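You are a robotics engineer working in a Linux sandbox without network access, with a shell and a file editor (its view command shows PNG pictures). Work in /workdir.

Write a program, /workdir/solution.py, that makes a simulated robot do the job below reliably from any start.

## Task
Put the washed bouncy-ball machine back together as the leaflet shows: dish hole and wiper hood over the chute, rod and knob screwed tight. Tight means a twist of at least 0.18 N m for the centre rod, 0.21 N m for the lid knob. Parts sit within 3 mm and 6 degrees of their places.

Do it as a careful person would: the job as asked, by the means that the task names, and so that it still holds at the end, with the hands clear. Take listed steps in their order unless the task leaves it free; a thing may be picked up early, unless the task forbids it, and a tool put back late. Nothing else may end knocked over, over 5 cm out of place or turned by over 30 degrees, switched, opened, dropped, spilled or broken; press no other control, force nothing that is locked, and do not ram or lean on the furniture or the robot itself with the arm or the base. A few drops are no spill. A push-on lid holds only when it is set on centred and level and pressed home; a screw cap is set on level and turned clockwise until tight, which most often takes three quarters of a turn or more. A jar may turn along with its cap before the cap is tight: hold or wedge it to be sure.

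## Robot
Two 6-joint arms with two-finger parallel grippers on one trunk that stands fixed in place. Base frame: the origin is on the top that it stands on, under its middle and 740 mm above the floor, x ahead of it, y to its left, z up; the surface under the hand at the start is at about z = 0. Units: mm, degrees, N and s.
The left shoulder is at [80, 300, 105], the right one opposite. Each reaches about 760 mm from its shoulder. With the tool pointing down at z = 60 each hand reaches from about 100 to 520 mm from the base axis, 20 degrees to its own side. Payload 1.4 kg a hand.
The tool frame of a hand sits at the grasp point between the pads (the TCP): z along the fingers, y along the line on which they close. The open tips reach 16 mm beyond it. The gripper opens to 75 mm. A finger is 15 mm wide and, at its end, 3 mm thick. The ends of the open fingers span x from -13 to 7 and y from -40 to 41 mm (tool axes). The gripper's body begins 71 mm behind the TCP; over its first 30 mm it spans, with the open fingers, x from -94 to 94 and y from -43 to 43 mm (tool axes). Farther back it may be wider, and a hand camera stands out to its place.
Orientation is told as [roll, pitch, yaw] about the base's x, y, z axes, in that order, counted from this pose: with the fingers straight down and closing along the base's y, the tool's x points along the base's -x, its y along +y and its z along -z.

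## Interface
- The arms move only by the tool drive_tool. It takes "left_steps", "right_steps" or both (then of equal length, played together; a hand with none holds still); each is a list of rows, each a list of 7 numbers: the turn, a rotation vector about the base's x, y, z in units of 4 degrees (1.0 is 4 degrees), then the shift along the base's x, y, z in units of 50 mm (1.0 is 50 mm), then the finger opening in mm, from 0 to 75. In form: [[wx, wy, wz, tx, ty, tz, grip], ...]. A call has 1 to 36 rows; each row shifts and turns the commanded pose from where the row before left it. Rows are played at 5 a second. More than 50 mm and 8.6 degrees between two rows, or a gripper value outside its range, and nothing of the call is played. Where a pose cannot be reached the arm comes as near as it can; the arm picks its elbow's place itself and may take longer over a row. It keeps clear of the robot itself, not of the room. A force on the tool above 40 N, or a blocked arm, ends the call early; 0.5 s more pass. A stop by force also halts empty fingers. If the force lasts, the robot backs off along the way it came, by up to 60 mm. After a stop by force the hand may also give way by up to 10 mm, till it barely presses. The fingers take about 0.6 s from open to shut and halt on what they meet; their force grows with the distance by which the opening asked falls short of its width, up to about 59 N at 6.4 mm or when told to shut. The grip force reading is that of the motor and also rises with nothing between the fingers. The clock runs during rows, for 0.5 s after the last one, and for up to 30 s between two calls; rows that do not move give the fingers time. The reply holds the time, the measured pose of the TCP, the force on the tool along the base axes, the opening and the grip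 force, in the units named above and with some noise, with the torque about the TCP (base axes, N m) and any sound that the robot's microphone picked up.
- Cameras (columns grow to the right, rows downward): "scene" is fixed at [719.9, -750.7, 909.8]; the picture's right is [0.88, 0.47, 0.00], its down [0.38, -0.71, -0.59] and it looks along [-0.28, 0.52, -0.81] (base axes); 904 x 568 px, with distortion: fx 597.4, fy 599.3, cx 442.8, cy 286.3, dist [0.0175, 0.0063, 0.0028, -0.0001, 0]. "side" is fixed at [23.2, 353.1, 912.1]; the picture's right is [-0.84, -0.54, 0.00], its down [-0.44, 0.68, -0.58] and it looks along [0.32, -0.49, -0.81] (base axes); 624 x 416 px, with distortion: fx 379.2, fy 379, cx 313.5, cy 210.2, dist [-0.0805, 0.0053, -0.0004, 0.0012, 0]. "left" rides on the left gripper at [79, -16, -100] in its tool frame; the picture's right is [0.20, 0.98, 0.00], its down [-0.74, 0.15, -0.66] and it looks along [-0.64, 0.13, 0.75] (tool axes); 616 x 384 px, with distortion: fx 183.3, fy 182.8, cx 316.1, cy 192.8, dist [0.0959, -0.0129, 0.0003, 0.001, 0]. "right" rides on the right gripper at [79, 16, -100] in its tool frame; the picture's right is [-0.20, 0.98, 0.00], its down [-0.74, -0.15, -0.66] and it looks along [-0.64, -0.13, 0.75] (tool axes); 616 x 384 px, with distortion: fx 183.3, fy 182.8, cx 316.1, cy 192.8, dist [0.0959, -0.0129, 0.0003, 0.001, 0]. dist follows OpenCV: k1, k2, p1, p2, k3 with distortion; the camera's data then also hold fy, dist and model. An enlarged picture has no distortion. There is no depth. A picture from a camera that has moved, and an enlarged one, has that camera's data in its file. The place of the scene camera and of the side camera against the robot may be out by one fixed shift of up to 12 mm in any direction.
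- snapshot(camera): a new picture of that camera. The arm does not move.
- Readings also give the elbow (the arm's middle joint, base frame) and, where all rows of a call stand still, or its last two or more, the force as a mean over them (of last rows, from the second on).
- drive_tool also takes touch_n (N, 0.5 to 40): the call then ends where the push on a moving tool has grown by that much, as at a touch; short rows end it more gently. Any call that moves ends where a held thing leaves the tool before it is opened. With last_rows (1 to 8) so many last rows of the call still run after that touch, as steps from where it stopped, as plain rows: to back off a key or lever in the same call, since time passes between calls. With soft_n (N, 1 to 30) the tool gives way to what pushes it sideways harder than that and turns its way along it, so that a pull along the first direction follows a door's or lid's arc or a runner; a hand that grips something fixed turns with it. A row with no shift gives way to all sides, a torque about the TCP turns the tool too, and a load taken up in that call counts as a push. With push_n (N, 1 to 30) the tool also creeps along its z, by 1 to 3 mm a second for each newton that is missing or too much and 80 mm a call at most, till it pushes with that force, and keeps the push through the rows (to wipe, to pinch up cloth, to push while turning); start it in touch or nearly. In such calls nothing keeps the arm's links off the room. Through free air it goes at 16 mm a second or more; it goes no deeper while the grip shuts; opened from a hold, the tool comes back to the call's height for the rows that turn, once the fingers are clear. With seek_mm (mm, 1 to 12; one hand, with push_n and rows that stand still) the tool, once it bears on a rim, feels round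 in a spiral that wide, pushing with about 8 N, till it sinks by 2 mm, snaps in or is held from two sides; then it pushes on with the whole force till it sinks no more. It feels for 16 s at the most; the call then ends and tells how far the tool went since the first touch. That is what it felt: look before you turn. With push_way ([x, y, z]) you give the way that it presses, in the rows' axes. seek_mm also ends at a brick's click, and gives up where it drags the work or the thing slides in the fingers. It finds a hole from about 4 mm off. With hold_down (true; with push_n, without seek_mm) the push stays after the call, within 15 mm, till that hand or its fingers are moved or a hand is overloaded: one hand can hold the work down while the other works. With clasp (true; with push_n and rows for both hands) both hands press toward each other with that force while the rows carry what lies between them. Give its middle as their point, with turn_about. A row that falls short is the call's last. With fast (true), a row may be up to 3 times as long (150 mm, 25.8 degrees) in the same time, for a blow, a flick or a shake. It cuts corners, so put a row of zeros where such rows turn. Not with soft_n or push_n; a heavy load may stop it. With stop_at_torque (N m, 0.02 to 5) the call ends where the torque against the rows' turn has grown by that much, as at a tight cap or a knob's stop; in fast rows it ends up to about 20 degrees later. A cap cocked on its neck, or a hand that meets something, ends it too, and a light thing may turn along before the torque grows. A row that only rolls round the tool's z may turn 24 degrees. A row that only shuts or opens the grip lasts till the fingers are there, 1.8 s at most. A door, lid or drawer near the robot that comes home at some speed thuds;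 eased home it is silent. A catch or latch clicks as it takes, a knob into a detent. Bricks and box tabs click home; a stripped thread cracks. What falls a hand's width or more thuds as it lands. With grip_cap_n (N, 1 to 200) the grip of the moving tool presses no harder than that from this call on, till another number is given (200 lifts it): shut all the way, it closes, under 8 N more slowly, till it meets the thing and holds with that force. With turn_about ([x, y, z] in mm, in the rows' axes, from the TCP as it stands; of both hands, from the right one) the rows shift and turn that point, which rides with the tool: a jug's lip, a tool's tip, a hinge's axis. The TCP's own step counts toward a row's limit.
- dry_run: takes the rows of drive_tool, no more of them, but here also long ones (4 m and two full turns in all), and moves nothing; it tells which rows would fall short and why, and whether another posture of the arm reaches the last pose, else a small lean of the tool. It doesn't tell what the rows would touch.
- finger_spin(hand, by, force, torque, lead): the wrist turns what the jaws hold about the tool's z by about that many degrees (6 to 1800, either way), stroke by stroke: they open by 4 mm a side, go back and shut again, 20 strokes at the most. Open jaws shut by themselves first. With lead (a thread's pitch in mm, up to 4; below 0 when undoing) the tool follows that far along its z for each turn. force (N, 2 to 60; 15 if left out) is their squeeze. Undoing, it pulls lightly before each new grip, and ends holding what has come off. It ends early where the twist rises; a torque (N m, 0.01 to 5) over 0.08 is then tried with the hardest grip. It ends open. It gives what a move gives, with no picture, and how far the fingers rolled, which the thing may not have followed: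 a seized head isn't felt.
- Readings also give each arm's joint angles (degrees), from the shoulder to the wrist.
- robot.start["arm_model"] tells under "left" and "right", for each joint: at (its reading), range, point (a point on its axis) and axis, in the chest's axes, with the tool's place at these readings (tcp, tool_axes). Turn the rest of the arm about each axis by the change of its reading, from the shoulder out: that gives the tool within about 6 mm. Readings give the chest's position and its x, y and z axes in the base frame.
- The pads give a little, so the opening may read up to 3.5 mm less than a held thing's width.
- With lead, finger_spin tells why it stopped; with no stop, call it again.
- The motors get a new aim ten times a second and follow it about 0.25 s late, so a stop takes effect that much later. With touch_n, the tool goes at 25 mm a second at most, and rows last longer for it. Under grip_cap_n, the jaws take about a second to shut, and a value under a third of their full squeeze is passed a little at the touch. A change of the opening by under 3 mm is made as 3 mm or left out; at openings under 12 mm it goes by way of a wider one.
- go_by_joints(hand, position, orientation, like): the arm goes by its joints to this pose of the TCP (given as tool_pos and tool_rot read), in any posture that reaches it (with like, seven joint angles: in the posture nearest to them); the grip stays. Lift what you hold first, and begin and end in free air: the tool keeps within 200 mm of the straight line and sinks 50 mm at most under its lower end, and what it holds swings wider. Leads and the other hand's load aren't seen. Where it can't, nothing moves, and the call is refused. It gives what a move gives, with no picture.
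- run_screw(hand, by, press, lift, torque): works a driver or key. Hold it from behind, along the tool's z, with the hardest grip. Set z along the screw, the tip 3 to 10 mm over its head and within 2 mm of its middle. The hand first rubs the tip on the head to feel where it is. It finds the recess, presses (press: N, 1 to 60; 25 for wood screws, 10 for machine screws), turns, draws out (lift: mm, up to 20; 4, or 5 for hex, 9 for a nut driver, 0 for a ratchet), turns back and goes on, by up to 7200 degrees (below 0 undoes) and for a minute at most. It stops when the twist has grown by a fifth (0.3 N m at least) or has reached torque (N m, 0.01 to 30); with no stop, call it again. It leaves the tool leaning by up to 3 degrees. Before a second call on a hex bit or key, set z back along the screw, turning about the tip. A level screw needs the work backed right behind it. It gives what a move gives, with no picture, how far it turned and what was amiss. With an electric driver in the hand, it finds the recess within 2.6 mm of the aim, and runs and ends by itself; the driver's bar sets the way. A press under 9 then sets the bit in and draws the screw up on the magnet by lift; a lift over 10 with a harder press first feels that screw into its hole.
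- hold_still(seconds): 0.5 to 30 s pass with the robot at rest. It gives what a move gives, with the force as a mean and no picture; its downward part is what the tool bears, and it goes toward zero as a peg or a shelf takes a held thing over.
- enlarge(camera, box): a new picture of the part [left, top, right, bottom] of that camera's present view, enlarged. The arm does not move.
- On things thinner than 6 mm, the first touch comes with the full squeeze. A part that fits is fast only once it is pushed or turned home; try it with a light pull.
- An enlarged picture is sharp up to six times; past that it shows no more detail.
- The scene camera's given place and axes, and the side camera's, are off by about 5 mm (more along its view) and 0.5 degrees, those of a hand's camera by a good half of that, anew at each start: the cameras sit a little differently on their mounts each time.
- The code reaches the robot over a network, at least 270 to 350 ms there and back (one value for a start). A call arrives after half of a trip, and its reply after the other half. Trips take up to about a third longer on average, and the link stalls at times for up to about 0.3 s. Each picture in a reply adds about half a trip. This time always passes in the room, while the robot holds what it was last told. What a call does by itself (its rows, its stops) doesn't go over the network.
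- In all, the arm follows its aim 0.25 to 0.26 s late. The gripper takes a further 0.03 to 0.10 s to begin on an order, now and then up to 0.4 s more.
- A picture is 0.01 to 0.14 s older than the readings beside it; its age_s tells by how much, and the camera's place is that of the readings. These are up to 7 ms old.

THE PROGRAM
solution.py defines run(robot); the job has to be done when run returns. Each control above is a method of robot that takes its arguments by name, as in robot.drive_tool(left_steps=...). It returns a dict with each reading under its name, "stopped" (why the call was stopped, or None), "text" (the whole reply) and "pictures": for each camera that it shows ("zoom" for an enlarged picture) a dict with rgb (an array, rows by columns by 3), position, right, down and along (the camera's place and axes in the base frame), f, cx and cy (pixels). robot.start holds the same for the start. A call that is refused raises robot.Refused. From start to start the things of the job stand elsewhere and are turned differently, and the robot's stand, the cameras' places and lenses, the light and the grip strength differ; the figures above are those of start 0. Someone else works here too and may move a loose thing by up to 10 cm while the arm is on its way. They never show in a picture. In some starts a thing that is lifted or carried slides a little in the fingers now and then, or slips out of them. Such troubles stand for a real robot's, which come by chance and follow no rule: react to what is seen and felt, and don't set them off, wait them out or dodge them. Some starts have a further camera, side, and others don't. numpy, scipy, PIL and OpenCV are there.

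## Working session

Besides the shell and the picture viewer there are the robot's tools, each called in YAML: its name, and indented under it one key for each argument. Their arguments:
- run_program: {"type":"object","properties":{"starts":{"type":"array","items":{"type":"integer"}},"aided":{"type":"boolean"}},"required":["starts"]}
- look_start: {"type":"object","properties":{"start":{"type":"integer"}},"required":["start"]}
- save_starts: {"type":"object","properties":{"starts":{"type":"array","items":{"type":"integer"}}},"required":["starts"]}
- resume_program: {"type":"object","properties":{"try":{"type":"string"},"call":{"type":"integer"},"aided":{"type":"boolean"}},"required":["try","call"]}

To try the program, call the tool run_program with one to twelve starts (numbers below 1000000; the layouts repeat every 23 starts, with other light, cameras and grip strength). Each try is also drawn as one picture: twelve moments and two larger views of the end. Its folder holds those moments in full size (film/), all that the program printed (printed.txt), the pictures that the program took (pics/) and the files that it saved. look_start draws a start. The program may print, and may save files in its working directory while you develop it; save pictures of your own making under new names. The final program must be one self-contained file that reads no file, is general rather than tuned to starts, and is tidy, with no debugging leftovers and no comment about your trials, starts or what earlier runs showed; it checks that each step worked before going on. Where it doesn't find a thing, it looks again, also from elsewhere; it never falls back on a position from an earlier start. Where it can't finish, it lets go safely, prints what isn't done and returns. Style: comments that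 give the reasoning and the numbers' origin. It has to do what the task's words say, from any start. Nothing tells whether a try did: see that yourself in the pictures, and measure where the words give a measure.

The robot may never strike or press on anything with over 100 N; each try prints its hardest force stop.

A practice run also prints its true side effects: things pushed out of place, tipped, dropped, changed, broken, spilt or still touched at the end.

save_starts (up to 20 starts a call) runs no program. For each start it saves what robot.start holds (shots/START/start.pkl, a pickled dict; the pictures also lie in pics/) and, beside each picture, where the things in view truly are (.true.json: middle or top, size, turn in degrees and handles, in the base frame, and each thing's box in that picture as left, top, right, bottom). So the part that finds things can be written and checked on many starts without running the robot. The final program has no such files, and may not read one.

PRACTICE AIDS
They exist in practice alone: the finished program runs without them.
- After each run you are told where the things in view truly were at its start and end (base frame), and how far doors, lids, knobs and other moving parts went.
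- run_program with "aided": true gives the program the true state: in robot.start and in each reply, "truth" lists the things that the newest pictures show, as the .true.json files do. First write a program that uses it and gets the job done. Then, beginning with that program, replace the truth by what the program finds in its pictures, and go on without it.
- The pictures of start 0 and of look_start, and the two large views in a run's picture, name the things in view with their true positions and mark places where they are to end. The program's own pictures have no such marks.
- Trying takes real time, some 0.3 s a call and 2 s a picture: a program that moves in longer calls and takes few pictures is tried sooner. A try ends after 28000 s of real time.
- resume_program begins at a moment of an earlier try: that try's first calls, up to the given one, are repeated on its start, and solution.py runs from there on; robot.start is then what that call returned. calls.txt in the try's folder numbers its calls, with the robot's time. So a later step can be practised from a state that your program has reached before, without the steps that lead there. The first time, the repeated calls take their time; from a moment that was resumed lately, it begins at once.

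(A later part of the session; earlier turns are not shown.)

```bash
cd /workdir; cat src/jj_find.py
```

```text
# ---------------------------------------------------------------- finding things

# Colours as ranges of log(red / green), log(blue / green) and log brightness, each counted from the
# table's in the same camera, which takes out its colour cast. Measured on known parts in many pictures.
RED, STEEL = ((0.45, 3), (-0.25, 0.2), (-3, 1)), ((-0.06, 0.19), (-0.05, 0.2), (-0.95, 1))
TABLE = ((-0.04, 0.04), (-0.04, 0.04), (-0.3, 0.3))
COLOURS = {  # in the order of the search: the plain ones first, which then hide no others
    "wheel": ((-3, -0.2), (0.35, 3), (-3, 1)),
    "jar": ((0.1, 0.5), (-4, -1.15), (-1.5, 1)),
    "leaflet": ((0.1, 0.2), (0.015, 0.11), (-0.12, 1)),
    "body": RED, "lid": RED,
    "foot": ((0.04, 0.2), (0.03, 0.2), (-2, -0.55)),
    "dish": ((0.1, 0.22), (-0.08, 0.05), (-0.4, 1)),
    "wiper": ((0.47, 1.1), (-3, -0.3), (-3, 1)),
    "cup": ((-3, -0.2), (-3, -0.15), (-3, -0.3)),
    "knob": ((0.13, 0.44), (-1.15, -0.35), (-1.1, 0)),
    "globe": ((-0.12, -0.02), (0.03, 0.15), (-0.45, 0.05)),
    "mechanism": STEEL, "chute": STEEL, "rod": STEEL,
}
FOUND = 0.5  # share of edges that a thing must show when nothing else says that it is there
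LOOKS = ((-65, 40), (-25, -60), (-55, 80), (0, 80), (30, -80), (55, 40))  # first and last joint: they cover the table
UNSURE = spread(0.03, 30, 100, 0.1)  # upright on the table, but anywhere
ROCKING = spread(1.5, 0, 0, 1)  # how a part lies on its side is known less well
SIDE_FACES = {  # normals of those faces of a part's hull on which it can lie firmly; the flat parts have none
    "cup": [(0, 1, 0), (1, 0, 0)], "chute": [(1, 0, 0), (-1, 0, 0), (0, 1, 0)],
    "body": [(1, 0, 0), (-1, 0, 0), (0, 1, 0), (0, -1, 0)], "mechanism": [(0, 1, 0), (0, -0.85, -0.52), (0, -0.85, 0.52)],
    "wiper": [(0.97, 0.23, 0.13), (-0.97, 0.23, 0.13)], "rod": [(1, 0, 0.08)], "globe": [(1, 0, 0)], "knob": [(1, 0, 0)],
}


@functools.lru_cache(None)
def core(name):
    """Points inside the coloured part of a thing; of the jar that is the lid alone."""
    shape = SHAPES[name]
    X = np.random.default_rng(0).uniform(shape.low, shape.high, (12000, 3))
    return X[(shape.distance(X) < 0) & (X[:, 2] > (110 if name == "jar" else 0))][:50]


@functools.lru_cache(None)
def stances(name):
    """The ways in which a part may stand after a fall: upright, or on one of its broad sides."""
    turns = [turn(unit(np.cross(UP, down)) * np.degrees(np.arccos(-down[2]))) for down in SIDE_FACES.get(name, ())]
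    return [np.eye(4)] + [pose(R, -R @ SHAPES[name].middle * [1, 1, 0] - UP * (SHAPES[name].corners @ R[2]).min()) for R in turns]


def middle_of(name, T):
    return apply(T, SHAPES[name].middle) * [1, 1, 0]


def lies(T):
    return tilt_of(T) > 20


def whole_turn(name, T):
    """Degrees after which a thing that stands like this looks the same again."""
    return 360 if lies(T) else 360 // (PARTS[name].fold if name in PARTS else ROUND if name == "jar" else 1)


def spun(name, T, yaw):
    return twisted(T, np.r_[UP * yaw, 0, 0, 0], middle_of(name, T))


def first(items):
    return items[0]


def sample(field, uv):
    flat_uv = uv.reshape(-1, uv.shape[-2], 2).astype(np.float32)
    values = [cv2.remap(field, flat_uv[i:i + 30000], None, cv2.INTER_NEAREST) for i in range(0, len(flat_uv), 30000)]
    return np.vstack(values).reshape(uv.shape[:-1])


class Finder(Scout):
    def __init__(self, robot):
        super().__init__(robot)
        self.green = {}  # for each camera: how many pixels of table it was taken from, and the table's colour
        self.lead = {}  # for each part: by how much its way round has fitted better than any other
        self.upset = set()  # the parts that have been lost, and so may have fallen over
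        self.witness = {}  # for each thing that has only been found by one fair fit: the camera that did it

    def tints(self, view):
        """Each pixel's colour, counted from the table's, and which pixels the robot leaves free."""
        level = np.log(view.smooth - 13)
        tints = np.dstack([level[..., 0] - level[..., 1], level[..., 2] - level[..., 1], level.mean(-1)])
        uv = np.stack(np.meshgrid(*[np.arange(2, n, 4) for n in view.size]), -1)
        X = view.on_level(uv, 0)
        free = ~behind_balls(X.reshape(-1, 3), view.T[:3, 3], view.arms + [0, 0, 0, 3]).reshape(X.shape[:2])
        # Right before the robot, nearly all that is greenish is table.
        some = tints[2::4, 2::4]
        green = some[free & (np.abs(X[..., :2] - [330, 0]) < [200, 330]).all(-1) & (np.abs(some[..., :2].sum(-1) + 0.3) < 0.12)]
        if len(green) > self.green.get(view.camera, (30,))[0]:
            self.green[view.camera] = len(green), np.median(green, 0)
        free = cv2.resize(free.astype(np.uint8), tuple(view.size), interpolation=cv2.INTER_NEAREST)
        return tints - self.green.get(view.camera, (0, np.inf))[1], free

    def colour_maps(self, view, group):
        """What each pixel says for being inside a thing, and for being just outside it; 0 where it is hidden."""
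        tints, free = self.tints(view)
        for name, shape in self.belief.shapes.items():
            for solid in shape.solids * (name not in group):
                uv, depth = view.project(apply(self.belief.pose(name), solid.tris.reshape(-1, 3)))
                if depth.min() > 5:
                    hull = cv2.convexHull(np.round(uv).astype(np.int32))
                    cv2.polylines(cv2.fillConvexPoly(free, hull, 0), [hull], True, 0, 3)
        within = lambda ranges: cv2.inRange(tints, *zip(*np.array(ranges, float).tolist())) > 0
        table = within(TABLE)
        mine = np.any([within(COLOURS[n]) for n in group], 0) & ~table
        if group == ["leaflet"]:  # its print counts as paper
            paper = mine.astype(np.uint8) * free
            for outline in cv2.findContours(paper, cv2.RETR_EXTERNAL, cv2.CHAIN_APPROX_SIMPLE)[0]:
                cv2.fillConvexPoly(paper, cv2.convexHull(outline), 1)
            mine = (paper > 0) & ~table
        return np.float32(free * (2.0 * mine - 1)), np.float32(free * (1.0 * table - mine))

    def vacant(self, name, X):
        """Which of these points on the table are beside the machine and the robot's feet, whose grey passes for steel."""
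        taken = [*FIXTURES.values(), *(thing for n, thing in self.things([name]).items() if n == "foot")]
        return np.all([shape.distance(apply(inv(T), X + 6 * UP)) > -4 for shape, T, _ in taken], 0)

    def likely_places(self, view, name, stance=np.eye(4)):
        """(score, pose) of places on the table where a picture shows a thing's colour in its outline, and table round it."""
        group = self.group(name)
        inside, outside = self.colour_maps(view, group)
        inner = np.vstack([apply(self.belief.pose(n, name) if n != name else stance, core(n)) for n in group])[::len(group)]
        corners = apply(stance, self.envelope(name))
        corners = corners[::len(corners) // 48 + 1]
        step = np.clip(np.ptp(corners[:, :2], axis=0).max() / 12, 4, 20)
        P = np.stack(np.meshgrid(np.arange(-100, 900, step), np.arange(-800, 800, step), [0.0]), -1).reshape(-1, 3)
        P = P[(self.table.distance(P) < SHIFT + 20) & self.vacant(name, P)]
        P = P[(sample(inside, view.project(P[:, None] + inner[:12] * [0.3, 0.3, 1])[0]) > 0).mean(1) > 0.15, None]
        if len(P) == 0:
            return []
        ways, scores = unit(ring(4, 0)[0][:, :2]), []
        yaws = range(0, whole_turn(name, stance), 30 if step < 20 else 15)
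        for yaw in yaws:
            uv, depth = view.project(P + apply(flat(0, 0, 0, yaw), corners))
            rim = np.take_along_axis(uv, np.einsum("nik,jk->nji", uv, ways).argmax(-1)[..., None], 1)
            rim += ways * (2 + 1.2 * step * view.f / depth.mean(1))[:, None, None]
            rim = np.concatenate([rim, (rim + np.roll(rim, 1, 1)) / 2], 1)
            within = sample(inside, view.project(P + apply(flat(0, 0, 0, yaw), inner))[0])
            beside = sample(outside, rim).mean(1)
            # The leaflet faces the robot; other tables have leaflets too, but they are not green.
            facing = unit(P[:, 0]) @ flat(0, 0, 0, yaw)[:3, 1] > 0.3 if name == "leaflet" else True
            scores.append((within.mean(1) + beside) * (beside > 0.05) * facing)
        scores, places = np.array(scores), []
        while scores.max() > 0.3 and len(places) < 3:
            k, i = np.unravel_index(scores.argmax(), scores.shape)
            places.append((scores[k, i], flat(*P[i, 0], yaws[k]) @ stance))
            scores[:, np.linalg.norm(P[:, 0] - P[i, 0], axis=1) < 30 + 6 * step] = 0
        return places

    def placed(self, name, T):
        belief = self.belief.copy()
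        belief.add(name, T, UNSURE + ROCKING * lies(T))
        belief.shapes[name] = SHAPES[name]
        return belief

    def try_out(self, view, name, guess):
        """The score and the belief after fitting a thing afresh from a guess."""
        belief = self.placed(name, guess)
        # A guess tells in which direction the thing lies from the camera, but hardly how far off.
        ray = guess[:3, 3] - belief.pose(view.camera)[:3, 3]
        cov = spread(5, 5, 2, 2) + block_diag(np.zeros((3, 3)), 0.01 * np.outer(ray, ray))
        belief.learn(Tie(name, view.camera, belief.pose(name, view.camera), cov))
        trial, scores, _ = self.judge(belief, view, self.group(name))
        # A few edges fit anywhere, so a good part of the thing has to be in sight.
        share = trial.in_view(view, self.group(name)) * self.vacant(name, middle_of(name, trial.pose(name))[None])[0]
        return scores.get(name, 0) * min(1, share / 0.6), trial

    def quarters(self, view, name, T):
        """Fits of a part at T and turned by quarters; some show their way round only by a hole or a slot."""
        yaws = range(0, whole_turn(name, T) if name in PARTS else 1, 90)
        return [self.try_out(view, name, spun(name, T, yaw)) for yaw in yaws]

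    def identify(self, view, name, T):
        """Tries a thing every way round near T. The likeliest fits, each as its score and its belief."""
        reach = 12 + 0.15 * SHAPES[name].radius
        grid = np.linspace(-reach, reach, 21)
        shifts, guesses = np.stack(np.meshgrid(grid, grid, [0.0]), -1).reshape(-1, 1, 3), []
        for yaw in range(0, whole_turn(name, T), 15) if name != "leaflet" else range(-12, 13, 3):
            guess = spun(name, T, yaw)
            X, normal = self.placed(name, guess).lines(view, self.group(name))
            if len(X) > 20:
                px = view.f / np.median(view.project(X)[1])
                scores = view.agreement(X + shifts, normal, max(reach / 10, 0.035 * SHAPES[name].radius) * px)
                guesses.append((-scores.max(), yaw, shifted(guess, shifts[scores.argmax(), 0])))
        fits = {}
        for _, yaw, guess in sorted(guesses, key=lambda guess: guess[:2]):
            if len(fits) < 3 and all(abs(wrap(yaw - other, whole_turn(name, T))) > 25 for other in fits):
                fits[yaw] = self.try_out(view, name, guess)
        score, belief = max(fits.values(), key=first, default=(0, None))
        return [*fits.values(), *(self.quarters(view, name, belief.pose(name)) if score > 0.35 else ())]

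    def every_stance(self, view, name, middle):
        return [fit for T in stances(name) for fit in self.identify(view, name, shifted(T, middle - middle_of(name, T)))]

    def overview(self, camera, missing):
        """A camera's whole view. The things that are known tell how it truly stands; the plainest go first."""
        whole = self.photo(camera)
        known = sorted(set(self.loose()) - set(missing), key=lambda n: (
            -self.belief.in_view(whole, [n]) * min(SHAPES[n].radius, 70) * (n in PARTS and n != "globe"), n))
        self.see(whole, [n for name in known for n in self.group(name)])
        return whole

    def close_up(self, camera, name, *poses):
        """A picture that holds a thing in any of these poses, and if it is turned round or a little off."""
        middle, X = middle_of(name, poses[0]), np.vstack([apply(T, self.envelope(name)) for T in poses])
        rim = middle + ring(np.hypot(*(X - middle)[:, :2].T).max() + 12 + 0.15 * SHAPES[name].radius, 0)[0]
        return self.photo(camera, np.vstack([rim, rim + UP * X[:, 2].max()]))

    def spot(self, camera, names):
        """Looks for these things with one camera. Returns those that it didn't find."""
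        whole, missing = self.overview(camera, names), list(names)
        for name in [n for n, witness in self.witness.items() if witness != camera and self.in_sight(camera, [n]) > 0.6]:
            there = self.look(camera, [name])[name]
            if there is not None:
                del self.witness[name]
            if there is False:
                self.forget(name)
                missing.append(name)
        for name in list(missing):
            for _, T in self.likely_places(self.masked(whole), name) if name in missing else []:
                view = self.close_up(camera, name, T)
                # Parts of one colour are told apart by their edges.
                fits = [(*fit, n) for n in missing if COLOURS[n] == COLOURS[name] for fit in self.identify(view, n, T)]
                score, belief, best = max(fits, key=first, default=(0, None, name))
                if score > FOUND + 0.18 * (best == "leaflet"):  # its long edges fit even when it is slid along them
                    self.belief, self.lead[best] = belief, 0.0
                    self.witness.update({best: camera} if score < SURE else {})
                    missing.remove(best)
                if name not in missing:
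                    break
        return missing

    def vantages(self, side=None):
        """Yields the cameras as they stand, and again each time that a free arm has gone to another look."""
        yield from self.cameras(side)
        for count, look in enumerate(LOOKS):
            for side, mate in (SIDES, SIDES[::-1]):
                with contextlib.suppress(Trouble):
                    if not self.holds(side):
                        if not self.holds(mate):
                            self.park(mate)
                        self.rise(side)
                        self.travel(side, folded(side, *look, PEERING), wary=True)
                        yield from self.cameras(side)[:3 if count < 2 else 1]

    def survey(self):
        """Finds everything. The first looks are taken anyway, since they teach how each arm is bent."""
        self.wake()
        for side in SIDES:
            self.look(side, [side])
        missing, looks = list(COLOURS), 0
        for camera in self.vantages():
            looks += camera in SIDES
            if missing or self.witness or camera in SIDES:
                missing = self.spot(camera, missing)
            if not missing and looks >= (8 if self.witness else 4):
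                break
        lost = [name for name in missing if name in PARTS]
        if lost:
            raise Trouble("can't find the " + ", ".join(lost))
        self.note_table()

    def in_seat(self, camera, name):
        """Fits of a part in its seat and on its rims, if it was lost right over them."""
        part, T = PARTS[name], self.belief.pose(name, "foot")
        if name in self.machine or norm((T - part.seat)[:2, 3]) > 30:
            return
        view = self.photo(camera, self.around(self.machine, camera) + UP * part.shape.high[2] / 2)
        for h in (0, *part.gates):
            guess = self.placed(name, np.eye(4))
            guess.add(name, flat(*part.seat[:2, 3], part.seat[2, 3] + h, yaw_of(T)), spread(3, 4, 3, 3), "foot")
            trial, scores, _ = self.judge(guess, view, self.machine + [name])
            # The seat's own edges may pass for some of the part's.
            yield scores.get(name, 0) * min(1, trial.in_view(view, [name]) / 0.4) - 0.05, trial

    def seek(self, camera, name, hints):
        """The best fit of a lost part in one camera, where its colour shows or at the points hinted at."""
        whole, tried = self.masked(self.overview(camera, [name])), []
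        fits = [(0, None), *self.in_seat(camera, name)]
        places = sorted((place for T in stances(name) for place in self.likely_places(whole, name, T)), key=first, reverse=True)
        middles = [middle_of(name, T) for _, T in places]
        for middle in middles[:1] + [X for X in hints if whole.shows(whole.project(X + 20 * UP)[0])] + middles[1:]:
            if len(tried) < 4 and max(fits, key=first)[0] < SURE and all(norm(middle - X) > 15 for X in tried):
                tried.append(middle)
                view = self.close_up(camera, name, *(shifted(T, middle - middle_of(name, T)) for T in stances(name)))
                fits += self.every_stance(view, name, middle)
        return max(fits, key=first)

    def find(self, side, name):
        """Looks till the evidence for one place is enough: one good fit, two fair ones, or one where the part was last."""
        clues = [(0.15 * (name in self.belief.shapes), middle_of(name, self.belief.pose(name)))]
        self.upset.add(name)
        for camera in self.vantages(side):
            score, belief = self.seek(camera, name, [X for _, X in clues])
            if score > FOUND:
                clues.append((score - SEEN, middle_of(name, belief.pose(name))))
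                if sum(weight for weight, X in clues if norm(X - clues[-1][1]) < 20) > 0.22:
                    break
        else:
            raise Trouble("can't find the " + name)
        self.belief, self.lead[name] = belief, 0.0
        if belief.parent[name] and self.seated(PARTS[name]):
            self.machine.append(name)
        elif belief.parent[name]:
            belief.attach(name, None)
            del self.lead[name]

    def confirm(self, side, name):
        """Is the thing where it is thought to be? Asks one camera after the other."""
        group = self.group(name)
        for camera in self.cameras(side):
            if self.in_sight(camera, group) > 0.35:
                view = self.photo(camera, self.around(group, camera))
                there = self.see(view, group)[group[0]]
                if there:
                    self.misjudged(view, name)
                if there is not None:
                    return there
        return None

    def misjudged(self, view, name):
        """Keeps count of how much better a part fits as it is than another way round. If it doesn't, turns it and tells."""
        T = self.belief.pose(name)
        if self.lead.get(name, 1) > 0.1 or len(self.group(name)) > 1:
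            return False
        part, alike, others = PARTS[name], [(0, None)], [(0, None)]
        fits = self.every_stance(view, name, middle_of(name, T)) if name in self.upset else self.identify(view, name, T)
        for fit in [self.try_out(view, name, T)] + fits:
            angle = min(norm(twist_to(T @ way, fit[1].pose(name))[:3]) for way in part.turns)
            (alike if angle < (12 if part.fold == ROUND else 7) else others).append(fit)
        score, belief = max(others, key=first)
        self.lead[name] += max(alike, key=first)[0] - score
        if self.lead[name] > -0.005:
            return False
        self.belief, self.lead[name] = belief, -self.lead[name]
        return True

    def look_round(self, side, name, near):
        """Checks a thing and those near a point, and finds again what isn't there. Moved, if any is elsewhere."""
        names = [n for n in self.loose() if n in PARTS and (n == name or norm((self.belief.pose(n)[:3, 3] - near)[:2]) < 330)]
        before = {n: self.belief.pose(n) for n in names}
        doubtful = [n for n in names if n == name and self.confirm(side, n) is False]
        if not doubtful and set(names) - {name}:
            there = self.see(self.photo(side), [n for n in names for n in self.group(n)], keep=False)
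            doubtful = [n for n in names if n != name and there[n] is False and self.confirm(side, n) is False]
        for n in doubtful:
            self.find(side, n)
        for n in names:
            moved = twist_to(before[n], self.belief.pose(n))
            if n not in self.loose() or norm(moved[3:]) > 12 or norm(moved[:2 + (whole_turn(n, before[n]) > 15)]) > 10:
                raise Moved(n)

    def approach(self, side, goal, name):
        """Crosses high over the table, makes sure that nothing has moved, and only then goes down."""
        target = self.belief.pose(name)[:3, 3] if name else goal()[:3, 3] * [1, 1, 0]
        lookout = self.above(side, goal(), target)
        self.rise(side)
        if lookout is not None:
            self.travel(side, lookout, wary=True)
        self.look_round(side, name, target)
        self.park(SIDES[side == "left"])
        self.travel(side, self.joints(side, goal()))
```

```bash
cd /workdir; grep -nE "== |!! |>> " runs/028_start150/log.txt | cut -c1-260 | head -90
```

```text
1:>> survey #0
9:>> spot #6-23 scene 28s missing ['jar', 'cup', 'mech', 'chut'] | found whee err[  4.3 -10.3  -0.1] yaw-0.1 tilt0.0/0.0; leaf err[-8.6 -4.5 -2.3] yaw0.1 tilt0.1/0.0; body err[  4.5 -11.8  -0.1] yaw0.1 tilt0.0/0.0; lid err[  3.5 -10.2  -0. ] yaw-1.0 tilt0.0/0.
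12:>> spot #23-29 side 9s missing ['jar', 'mech'] | found cup err[ 0.7 -9.1 -0.2] yaw0.4 tilt0.0/0.0; chut err[ 0.5 -8.3 -0.5] yaw-0.5 tilt0.0/0.0
15: see #32 left 4.8s body 0.19/695 err[ 1.4 -7.  -0. ] yaw0.3 tilt0.0/0.0; foot 0.26/721; lid 0.66/563; rod 0.28/254; whee 0.60/627; wipe 0.22/289; knob 0.40/202; glob 0.15/838; leaf!! 0.26/535 
16:>> spot #31-35 left 8s missing ['jar', 'mech'] | found 
18:>> spot #35-39 scene 7s missing ['jar', 'mech'] | found 
20:>> spot #39-41 side 4s missing ['jar'] | found mech err[ 4.7 -7.4 -0.1] yaw-0.6 tilt0.0/0.0
27:>> spot #45-47 right 4s missing ['jar'] | found 
29:>> spot #47-48 scene 2s missing ['jar'] | found 
31:>> spot #48-49 side 2s missing ['jar'] | found 
35: see #53 left 2.9s dish 0.62/556 err[14.  -8.  -0.4] yaw-0.8 tilt0.2/0.0; body 0.78/652; cup 0.75/571; chut 0.74/258; foot 0.75/26; leaf!! 0.19/233 
36:>> spot #52-53 left 3s missing ['jar'] | found 
38:>> spot #53-54 scene 2s missing ['jar'] | found 
40:>> spot #54-55 side 2s missing ['jar'] | found 
45:>> spot #58-59 right 3s missing ['jar'] | found 
47:>> spot #59-60 scene 2s missing ['jar'] | found 
49:>> spot #60-61 side 3s missing ['jar'] | found 
55:>> spot #65-66 left 4s missing ['jar'] | found 
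62:>> spot #71-72 right 2s missing ['jar'] | found 
68:>> spot #76-77 left 3s missing ['jar'] | found 
73:>> spot #80-81 right 2s missing ['jar'] | found 
78:>> spot #84-85 left 0s missing ['jar'] | found 
83:>> spot #88-89 right 2s missing ['jar'] | found 
88:>> spot #92-93 left 1s missing ['jar'] | found 
93:>> spot #96-97 right 2s missing ['jar'] | found 
94:== SURVEY whee err[ -1.7 -10.7   0.5] yaw-0.9 tilt0.1/0.0; leaf err[-15.2 -13.1  -3. ] yaw-0.1 tilt0.6/0.0; body err[  5.8 -15.4   0.4] yaw-1.1 tilt0.2/0.0; lid err[ -5.6 -10.   -0.7] yaw-1.4 tilt0.0/0.0; foot err[  4.  -11.5   0.2] yaw-1.7 tilt0.1/0.0; dis
95:== LAY #97 rod 1 right 60 45 [ 325.64 -268.66]
96:>> pick #97 rod
97:>> approach #97 right  rod
101:>> misjudged #100 right rod lead 0.000 -> 0.848 False
114:>> put_down #112 rod
115:>> approach #112 right  
132:== LAID true [277.0, -230.0, 9.0] yaw 55.0 tilt 95 (#129) belief [ 280. -239.    9.] tilt 95
133:>> find #129 right rod
135:>> seek #129-134 right rod 8s score 0.59 [ 280. -239.    7.] yaw 150 tilt 97 truth {'centre': [277.0, -230.0, 9.0], 'yaw': 55.0, 'tilt': 95}
137:>> seek #134-139 scene rod 7s score 0.52 [ 277. -245.    8.] yaw 149 tilt 95 truth {'centre': [277.0, -230.0, 9.0], 'yaw': 55.0, 'tilt': 95}
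138:== FOUND true [277.0, -230.0, 9.0] yaw 55.0 tilt 95 (#139) belief [ 277. -245.    8.] tilt 95
139:== state 0139 at call 139
140:== RAISE #139 rod right 60 25 8 [ 336. -300.] tilt 0
141:>> pick #139 rod
142:>> approach #139 right  rod
145:>> misjudged #141 right rod lead 0.000 -> 0.179 False
158:>> put_down #153 rod
159:>> approach #153 right  
175:== END true [339.0, -288.0, 58.0] yaw -75.0 tilt 0 (#169) belief [ 340. -300.   58.] tilt 0
176:== LAY #169 cup 1 left 52 24 [420.  138.1]
179:>> pick #171 cup
180:>> approach #171 left  cup
184:>> misjudged #174 side cup lead 0.000 -> 0.577 False
195:>> put_down #184 cup
196:>> approach #184 left  
215:== LAID true [411.0, 166.0, 14.0] yaw 1.0 tilt 90 (#203) belief [421. 155.  14.] tilt 89
216:>> find #203 left cup
218:>> seek #203-205 left cup 5s score 0.82 [420. 155.  13.] yaw -179 tilt 90 truth {'centre': [411.0, 166.0, 14.0], 'yaw': 1.0, 'tilt': 90}
219:== FOUND true [411.0, 166.0, 14.0] yaw 1.0 tilt 90 (#205) belief [420. 155.  13.] tilt 90
220:== state 0205 at call 205
221:== RAISE #205 cup left 84 24 56 [396.13 198.1 ] tilt 90
222:>> pick #205 cup
223:>> approach #205 left  cup
227:>> misjudged #208 left cup lead 0.000 -> 0.041 True
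229:!! TROUBLE in approach: Moved('cup')
230:== state 0209 at call 209
231:== RAISE #209 cup left 52 24 56 [420. 156.] tilt 0
232:>> pick #209 cup
233:>> approach #209 left  cup
237:>> misjudged #212 left cup lead 0.041 -> 0.020 True
239:!! TROUBLE in approach: Moved('cup')
240:== state 0213 at call 213
241:== RAISE #213 cup left -30 22 27.8 [420. 168.] tilt 0
242:>> pick #213 cup
243:>> approach #213 left  cup
246: see #216 left 0.3s cup!! 0.18/274 err[18.9 -5.1  9.5] yaw5.0 tilt91.2/90.0 
247:>> find #216 left cup
249:>> seek #216-218 left cup 4s score 0.77 [422. 156.  13.] yaw 0 tilt 90 truth {'centre': [411.0, 166.0, 14.0], 'yaw': 1.0, 'tilt': 90}
250:!! TROUBLE in approach: Moved('cup')
251:== state 0218 at call 218
252:== RAISE #218 cup left 52 24 56 [420. 156.] tilt 0
253:>> pick #218 cup
254:>> approach #218 left  cup
258:>> misjudged #221 left cup lead 0.000 -> 0.038 True
260:!! TROUBLE in approach: Moved('cup')
261:== state 0222 at call 222
262:== RAISE #222 cup left -30 22 27.8 [420. 168.] tilt 0
263:>> pick #222 cup
264:>> approach #222 left  cup
266: see #224 left 0.3s cup!! 0.11/453 err[19.6 -4.2  9.2] yaw4.9 tilt91.3/90.0 
267:>> find #224 left cup
269:>> seek #224-229 left cup 10s score 0.74 [422. 156.  13.] yaw -0 tilt 90 truth {'centre': [411.0, 166.0, 14.0], 'yaw': 1.0, 'tilt': 90}
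270:!! TROUBLE in approach: Moved('cup')
271:== state 0229 at call 229
```

```bash
cd /workdir; cat src/h_plan.py; cat prog_lie.py
```

```text
# ---------------------------------------------------------------- grasps

LIFT = 40  # mm that a hand goes straight up or down next to a part


class Grasp:
    """The tool's pose in a part's frame, closing on a level line and leaning about that line."""

    def __init__(self, x, y, low, bearing, width, cost, lean, top):
        R = turn(UP * (bearing - 90)) @ turn([0, -lean, 0]) @ TOOL_DOWN
        tip = min(R[2] @ (7, 0, 16), R[2] @ (-3, 0, 16))
        self.T = pose(R, (x - 9 * R[0, 2], y - 9 * R[1, 2], low - tip))
        self.low, self.width, self.lean, self.cost = low, width, lean, cost + abs(lean - 5) / 30
        self.wide, self.loose = min(75.0, width + 18), max(13.0, width + 7)
        # The empty hand comes and goes from above, but from the side where the part stands far above it.
        self.away = UP * LIFT if top - low < 30 else UP * 20 - 45 * unit(R[:, 2] * [1, 1, 0])

    def off(self, share):
        return shifted(self.T, self.away * share)

    def from_below(self, top):
        """The same grasp at the other end of a tube."""
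        twin, over = copy.copy(self), pose(turn([0, 180, 0]), top * UP)
        twin.T, twin.away, twin.lean = over @ self.T, over[:3, :3] @ self.away, 180 - self.lean
        return twin


def headroom(T):
    """Beside a part that lies on its side, the hand would come along the table; so it starts that much higher."""
    return 25 * (1 - T[2, 2])


class Part:
    """seat: its place in the foot's frame. fold: in how many ways round it fits. weight: in N.

    over: the height above the seat at which it clears the machine. gates: the heights at which it
    enters a narrow place on the way down. sites: where the fingers may close, as (x, y, height of
    the fingertips, bearing of the closing line, width, cost). A screw's seat is where its thread
    begins; thread is how far it goes down from there, and tight the twist (N m) that it needs.
    """

    def __init__(self, name, seat, fold, weight, over, gates, sites, thread=0.0, tight=None):
        self.name, self.shape, self.seat, self.fold, self.weight = name, SHAPES[name], flat(*seat), fold, weight
        self.over, self.gates, self.sites, self.thread, self.tight = over, gates, sites, thread, tight
        self.turns = np.array([flat(0, 0, 0, 360 * k / fold) for k in range(fold)])

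    def grasps(self):
        """Those that the open hand can reach without touching the part."""
        flips = (0,) if self.fold % 2 == 0 and all(s[:2] == (0, 0) for s in self.sites) else (0, 180)
        grasps = [Grasp(x, y, low, bearing + flip, width, cost, lean, self.shape.high[2])
                  for x, y, low, bearing, width, cost in self.sites
                  for flip in flips for lean in (-84, -30, -20, -10, 0, 10, 20, 28, 36, 44, 52, 60, 68, 76, 84)]
        if self.name == "body":  # in case it has fallen over, for it is too wide to be taken from outside
            grasps += [g.from_below(self.shape.high[2]) for g in grasps if g.lean > 30]
        way = lambda g: np.array([g.off(share) for share in (0, 0.2, 0.5, 1)])
        return [g for g in grasps if min(gap_to(self.shape, np.eye(4), carried(way(g), hand_balls(side, g.loose + 2)), 3).min()
                                         for side in SIDES) > 0.5]

    @functools.lru_cache(None)
    def tools(self, sweep):
        """For each grasp and way round, the tool's poses: four for lifting, then as it turns and comes from afar."""
        way = [flat(0, 0, 0, -a) for a in (0, 0, 0, 0, *range(sweep, 0, -25))]
        return self.turns[:, None] @ np.array([[step @ g.T for step in way] + [g.off(1)] for g in self.grasps])[:, None]


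def round_sites(radius, low, width, count, cost=0.0):
    angles = np.arange(count) * (360 if radius else 180) / count
    return [(radius * np.cos(np.radians(a)), radius * np.sin(np.radians(a)), low, a, width, cost) for a in angles]


ROUND = 24  # a round part is tried every 15 degrees
PITCH = 1.0  # mm that the M6 threads go down in a turn
FIRST_TURN = 30  # degrees by which a screw is turned into its thread before it is let go
PARTS = {part.name: part for part in (
    Part("foot", (0, 0, 0), 1, 8.0, LIFT, (), round_sites(0, 105, 14, 12) + round_sites(0, 75, 14, 12, 0.5)),
    Part("cup", (0, 29, 12), 2, 0.2, 30, (7,),
         [(0, 0, 17, 0, 56, 0), (0, 0, 24, 0, 56, 0.3), (0, 6, 24, 0, 56, 0.6), (0, 12.5, 25, 90, 2.8, 1),
          (0, 0, 22, 90, 27.8, 0), (17, 0, 22, 90, 27.8, 0.6), (-17, 0, 22, 90, 27.8, 0.6)]),
    Part("chute", (0, -44.6, 12), 1, 0.6, 30, (7,),
         [(0, 5, 12, 0, 38, 0), (0, 0, 21, 0, 38, 0.3), (0, -10, 17, 0, 38, 0.6), (0, -30.75, 8, 90, 2.5, 2),
          (0, 0, 6, 90, 64, 1)]),
    Part("body", (0, 0, 12), 1, 3.0, 168, (33, 12),
         both(lambda s: (54.3 * s, 0, 76, 0, 3.4, 0)) + [(0, 54.3, 76, 90, 3.4, 0)]
         + both(lambda s: (54.3 * s, 25, 82, 0, 3.4, 1.5)) + both(lambda s: (54.3 * s, -25, 82, 0, 3.4, 1.5))),
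    Part("mechanism", (0, -55.5, 56), 1, 1.7, 80, (56,),
         [(0, 1.45, 45.5, 90, 12.1, 0.5), (0, 1.45, 39, 90, 12.1, 0), (0, 1.45, 24, 0, 62, 2)]),
    # At the dish's front a fingertip could dip into the hole.
    Part("dish", (0, 0, 105), 1, 1.4, 85, (59, 7), [site for site in round_sites(57, 13, 9.1, 16) if site[3] != 270]),
    Part("wheel", (0, 0, 116), 1, 0.8, 72, (48, 13), round_sites(0, 14, 28, 12)),
    Part("wiper", (0, 0, 130), 1, 0.2, 50, (23, 12),
         [(0, 0, 11, 0, 26, 0), (0, 0, 15, 0, 26, 0.5), (0, 0, 15.5, 90, 26, 1.5), (0, -32, 4, 0, 44, 1.5)]),
    Part("rod", (0, 0, 159.5), ROUND, 0.9, 34, (4.5,),
         [(0, 0, 5, 0, 26, 0), (0, 0, 25, 0, 8, 0.5), (0, 0, 45, 0, 8, 1), (0, 0, 70, 0, 8, 1.5)], 6.5, 0.18),
    Part("globe", (0, 0, 131), ROUND, 1.1, 152, (12,), [(55, 0, 82, 0, 4, 0), (55, 0, 87, 0, 4, 1.5), (55, 0, 91, 0, 4, 3)]),
    Part("lid", (0, 0, 224), ROUND, 1.0, 64, (44, 6), [(0, 0, 20.5, 0, 36, 0)]),
    Part("knob", (0, 0, 260), ROUND, 0.5, 36, (8,), [(0, 0, 7, 0, 31.4, 0)], 4, 0.21),
)}


class Stand:
    """A part standing at T: what each grasp costs there, with the hand going straight up by lift
    and turning clockwise by sweep. space(side, opening) gives the room to move in."""

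    def __init__(self, part, T, linkages, space, lift=LIFT, sweep=0, opening="wide"):
        self.part, self.T, self.space, self.opening, self.checked = part, T, space, opening, {}
        tools, self.q, self.bound = T @ part.tools(sweep), {}, {}
        tools[:, :, [0, 1, 2, 3, -1], 2, 3] += [*np.linspace(0, lift, 4), headroom(T)]
        for side in SIDES:
            self.q[side], room = linkages[side].joints(tools)
            room = room.min(-1)
            self.bound[side] = np.where(room > 4, np.maximum(0, 14 - room) / 4, np.inf)

    def least(self, side):
        return self.bound[side].min(1)

    def best(self, side, g):
        """(cost, way round) of a grasp, once the room it needs has been checked."""
        if (side, g) not in self.checked:
            best, space = (np.inf, 0), self.space(side, getattr(self.part.grasps[g], self.opening))
            for k in np.argsort(self.bound[side][g]):
                if self.bound[side][g, k] >= best[0] - 0.2:
                    break
                gap = space.gap(self.q[side][g, k], 12).min()
                if gap > 1:
                    best = min(best, (self.bound[side][g, k] + max(0, 9 - gap) / 4 + max(0, 3.5 - gap), k))
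            self.checked[side, g] = best
        return self.checked[side, g]

    def costs(self):
        return {side: np.array([self.best(side, g)[0] for g in range(len(self.part.grasps))]) for side in SIDES}

    def choose(self, before, limit=np.inf):
        """The cheapest (cost, side, grasp) here, given what each grasp has cost before."""
        best = None
        for bound, side, g in sorted((c, side, g) for side in SIDES for g, c in enumerate(before[side] + self.least(side))):
            if bound >= limit:
                break
            cost = before[side][g] + self.best(side, g)[0]
            if cost < limit:
                limit, best = cost, (cost, side, g)
        return best

    def place(self, side, g):
        """The turn of the part under which that grasp is best."""
        return self.part.turns[self.best(side, g)[1]]


class Leg:
    """One carry: the arm, the grasp, how the part is turned for it at either end, and the spot on the
    table where it goes (None for its seat). With a sweep, it is the turning of a screw in such strokes."""

    def __init__(self, part, cost, side, g, take, put=None, spot=None, sweep=0):
        self.part, self.side, self.g, self.take, self.put, self.spot = part, side, g, take, put, spot
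        self.name, self.grasp, self.cost, self.sweep = part.name, part.grasps[g], cost, sweep
_spot = Finder.spot
def spot(self, camera, names):
    t0 = time.process_time(); n0 = self.robot.n
    missing = _spot(self, camera, names)
    log('>> spot #%d-%d %s %.0fs' % (n0, self.robot.n, camera, time.process_time() - t0), 'missing', [m[:4] for m in missing],
        '| found', '; '.join(n[:4] + ' ' + (true_err(self, n, True)) for n in names if n not in missing))
    return missing
Finder.spot = spot
_next = Job.next_leg
def next_leg(self):
    save_state(self, '%04d' % self.robot.n); t0 = time.process_time()
    leg = _next(self)
    if leg: log('== LEG #%d' % self.robot.n, leg.name, leg.side, 'g', leg.g, 'lean', leg.grasp.lean, 'low', leg.grasp.low, 'w', leg.grasp.width, 'cost %.1f' % leg.cost,
        'sweep %d' % leg.sweep if leg.sweep else 'seat' if leg.spot is None else np.r_[leg.spot[:2, 3], yaw_of(leg.spot)].round(), '%.0fs' % (time.process_time() - t0))
    return leg
Job.next_leg = next_leg
_survey = Job.survey
def survey(self):
    _survey(self)
    log('== SURVEY', '; '.join(n[:4] + ' ' + true_err(self, n, True) for n in self.loose() if n in SHAPES))
Job.survey = survey
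_seek = Finder.seek
def seek(self, camera, name, hints):
    t0 = time.process_time(); n0 = self.robot.n
    score, belief = _seek(self, camera, name, hints)
    T = belief.pose(name) if belief else np.eye(4)
    log('>> seek #%d-%d %s %s %.0fs score %.2f' % (n0, self.robot.n, camera, name, time.process_time() - t0, score), apply(T, SHAPES[name].middle).round(), 'yaw %.0f tilt %.0f' % (yaw_of(T), tilt_of(T)),
        'truth', {k: v for k, v in self.robot.truth.get(name, {}).items() if k in ('centre', 'yaw', 'tilt')})
    return score, belief
Finder.seek = seek
_mis = Finder.misjudged
def misjudged(self, view, name):
    before = self.lead.get(name, 1); r = _mis(self, view, name)
    if before <= 0.1: log('>> misjudged #%d %s %s lead %.3f -> %.3f' % (self.robot.n, view.camera[:-4], name, before, self.lead.get(name, 1)), r)
    return r
Finder.misjudged = misjudged

TRIALS = [[('mechanism', 1), ('rod', 1), ('cup', 1)], [('mechanism', 2), ('globe', 1), ('chute', 1)], [('body', 1), ('knob', 1), ('cup', 2)],
          [('rod', 1), ('body', 4), ('chute', 3)], [('mechanism', 1), ('globe', 1), ('knob', 1)], [('body', 2), ('rod', 1), ('mechanism', 2)]]
def tell(job, name):
    t = job.robot.truth.get(name, {}); T = job.belief.pose(name)
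    return 'true %s yaw %s tilt %s (#%s) belief %s tilt %.0f' % (t.get('centre'), t.get('yaw'), t.get('tilt'), t.get('n'), apply(T, SHAPES[name].middle).round(), tilt_of(T))
def run(robot):
    SAVE['views'] = True
    job = Job(Spy(robot))
    try:
        job.survey()
        for name, k in TRIALS[START % 6]:
            part = PARTS[name]; out = '%s%d:' % (name, k)
            try:
                for attempt in range(3):
                    leg = job.plan_spot(part, stances(name)[k])
                    if leg is None: break
                    log('== LAY #%d' % job.robot.n, name, k, leg.side, leg.grasp.lean, leg.grasp.low, leg.spot[:2, 3])
                    try: job.carry_out(leg); break
                    except Moved: pass
                    except Trouble: job.recover(leg)
                if leg is None: print(out, 'no lay'); continue
                job.rise(leg.side); job.photo(leg.side); log('== LAID', tell(job, name)); out += ' laid %s' % job.robot.truth[name].get('tilt')
                job.forget(name); job.belief.value[name] = flat(*job.belief.pose(name)[:2, 3] + [20, -20])
                job.find(leg.side, name); log('== FOUND', tell(job, name)); out += ' seen %.0f' % tilt_of(job.belief.pose(name))
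                for attempt in range(6):
                    if not job.held and not lies(job.belief.pose(name)): break
                    save_state(job, '%04d' % job.robot.n)
                    try: leg = job.plan_aside() if job.held else job.plan_raising(part)
                    except Stuck:
                        leg = job.plan_clearing(part)
                        if not leg: raise
                    log('== RAISE #%d' % job.robot.n, leg.name, leg.side, leg.grasp.lean, leg.grasp.low, leg.grasp.width, leg.spot[:2, 3], 'tilt %.0f' % tilt_of(leg.spot))
                    try: job.carry_out(leg); out += ' ok'
                    except Moved: out += ' moved'
                    except Trouble as e: out += ' [%s]' % str(e)[:40]; job.recover(leg)
                job.photo(leg.side); log('== END', tell(job, name)); print(out, 'end', job.robot.truth[name].get('tilt', 0))
            except Trouble as e: print(out, 'GAVE UP', e); log('!! GAVE UP', e)
            if job.held: job.clear_off()
    except Exception:
        log(traceback.format_exc()); print('ERR', traceback.format_exc().split('\n')[-2][-100:])
```

```bash
cd /workdir; grep -nE "== |!! |>> (find|seek|misj)" runs/028_start141/log.txt | cut -c1-200 | sed -n 1,200p | grep -A32 "LAY.*body" | head -60; for s in 143 147 149 142; do grep -E "== (LAID|FOUND)|GAVE" runs/028_start$s/log.txt | cut -c1-200; echo; done
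```

```text
133:== LAY #141 body 4 left 10 76 [547.3 419. ]
139:>> misjudged #144 left body lead 0.000 -> 0.220 False
167:== LAID true [478.0, 453.0, 56.0] yaw -120.0 tilt 90 (#170) belief [503. 446.  56.] tilt 89
168:>> find #170 left body
170:>> seek #170-172 left body 20s score 0.83 [504. 440.  56.] yaw -121 tilt 89 truth {'centre': [478.0, 453.0, 56.0], 'yaw': -120.0, 'tilt': 90}
171:== FOUND true [478.0, 453.0, 56.0] yaw -120.0 tilt 90 (#172) belief [504. 440.  56.] tilt 89
172:== state 0172 at call 172
173:== RAISE #172 body left 10 76 3.4 [456. 408.] tilt 0
179:>> misjudged #175 left body lead 0.000 -> 0.118 False
195:!! TROUBLE in pick: Trouble("the left hand can't be lined up")
199: see #193 left 0.6s body!! 0.30/657 err[36.1 -9.5  5.3] yaw0.9 tilt89.5/180.0 
200:>> find #193 left body
202:>> seek #193-195 left body 26s score 0.86 [615. 387.  50.] yaw 56 tilt 0 truth {'centre': [590.0, 401.0, 50.0], 'yaw': -123.0, 'tilt': 180}
204:>> misjudged #196 scene foot lead 0.000 -> 0.393 False
205:== END true [591.0, 400.0, 50.0] yaw -122.0 tilt 180 (#197) belief [615. 387.  50.] tilt 0
206:== LAY #197 chute 3 left 52 12 [129.71 111.75]
213:>> misjudged #201 left chute lead 0.000 -> 0.333 False
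219:!! TROUBLE in pick: Trouble('the left hand was stopped: out of reach')
225:== LAY #209 chute 3 right 20 8 [129.71 188.25]
232: see #214 right 0.4s cup!! 0.31/177 
234:>> misjudged #215 right cup lead 0.000 -> 0.551 False
235:!! TROUBLE in approach: Moved('cup')
236:== LAY #215 chute 3 right 20 8 [312.  316.5]
271:== LAID true [289.0, 310.0, 32.0] yaw -178.0 tilt 90 (#246) belief [313. 299.  32.] tilt 90
272:>> find #246 right chute
274:>> seek #246-248 right chute 5s score 0.79 [310. 301.  32.] yaw -179 tilt 90 truth {'centre': [289.0, 310.0, 32.0], 'yaw': -178.0, 'tilt': 90}
275:== FOUND true [289.0, 310.0, 32.0] yaw -178.0 tilt 90 (#248) belief [310. 301.  32.] tilt 90
276:== state 0248 at call 248
277:== RAISE #248 chute right 28 8 2.5 [240. 216.] tilt 0
282:>> misjudged #250 right chute lead 0.000 -> 0.414 False
313:== END true [225.0, 228.0, 17.0] yaw -88.0 tilt 0 (#279) belief [244. 219.  16.] tilt 0
== LAID true [552.0, 8.0, 56.0] yaw 25.0 tilt 90 (#76) belief [552.  13.  56.] tilt 90
== FOUND true [552.0, 8.0, 56.0] yaw 25.0 tilt 90 (#79) belief [553.  12.  55.] tilt 90
== LAID true [423.0, -432.0, 9.0] yaw -145.0 tilt 95 (#145) belief [ 423. -431.    9.] tilt 96
== FOUND true [423.0, -432.0, 9.0] yaw -145.0 tilt 95 (#150) belief [ 425. -432.    7.] tilt 97
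!! GAVE UP no grasp can stand the rod up
== LAID true [560.0, -131.0, 19.0] yaw -89.0 tilt 57 (#180) belief [ 558. -129.   19.] tilt 57
== FOUND true [560.0, -131.0, 19.0] yaw -89.0 tilt 57 (#185) belief [ 558. -131.   21.] tilt 57

== LAID true [492.0, -322.0, 9.0] yaw 145.0 tilt 95 (#150) belief [ 495. -314.    9.] tilt 95
== FOUND true [492.0, -322.0, 9.0] yaw 145.0 tilt 95 (#165) belief [ 557. -278.    9.] tilt 94
!! GAVE UP no grasp can stand the rod up
== LAID true [551.0, 193.0, 56.0] yaw 179.0 tilt 90 (#194) belief [551. 204.  56.] tilt 90
== FOUND true [551.0, 193.0, 56.0] yaw 179.0 tilt 90 (#196) belief [551. 205.  56.] tilt 90
== LAID true [149.0, 21.0, 32.0] yaw -121.0 tilt 90 (#260) belief [144.  25.  33.] tilt 91
== FOUND true [149.0, 21.0, 32.0] yaw -121.0 tilt 90 (#265) belief [148.  27.  33.] tilt 90

== LAID true [483.0, 118.0, 56.0] yaw -5.0 tilt 90 (#85) belief [491. 108.  56.] tilt 90
== FOUND true [483.0, 118.0, 56.0] yaw -5.0 tilt 90 (#87) belief [487. 106.  55.] tilt 89
== LAID true [440.0, -440.0, 9.0] yaw -6.0 tilt 95 (#151) belief [ 445. -445.    8.] tilt 96
== FOUND true [440.0, -440.0, 9.0] yaw -6.0 tilt 95 (#156) belief [ 443. -451.    8.] tilt 96
!! GAVE UP no grasp can stand the rod up
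== LAID true [546.0, -100.0, 19.0] yaw 1.0 tilt 57 (#259) belief [ 554. -108.   20.] tilt 57
== FOUND true [546.0, -100.0, 19.0] yaw 1.0 tilt 57 (#261) belief [ 558. -108.   20.] tilt 57

== LAID true [182.0, 199.0, 20.0] yaw -30.0 tilt 90 (#108) belief [181. 202.  20.] tilt 90
== FOUND true [182.0, 199.0, 20.0] yaw -30.0 tilt 90 (#113) belief [179. 201.  19.] tilt 91
== LAID true [555.0, -42.0, 57.0] yaw -119.0 tilt 90 (#176) belief [550. -39.  57.] tilt 89
== FOUND true [555.0, -42.0, 57.0] yaw -119.0 tilt 90 (#179) belief [554. -42.  60.] tilt 90
!! GAVE UP no grasp can stand the globe up
== LAID true [493.0, 40.0, 16.0] yaw 119.0 tilt 90 (#209) belief [493.  45.  16.] tilt 90
== FOUND true [493.0, 40.0, 16.0] yaw 119.0 tilt 90 (#212) belief [494.  44.  15.] tilt 90
```

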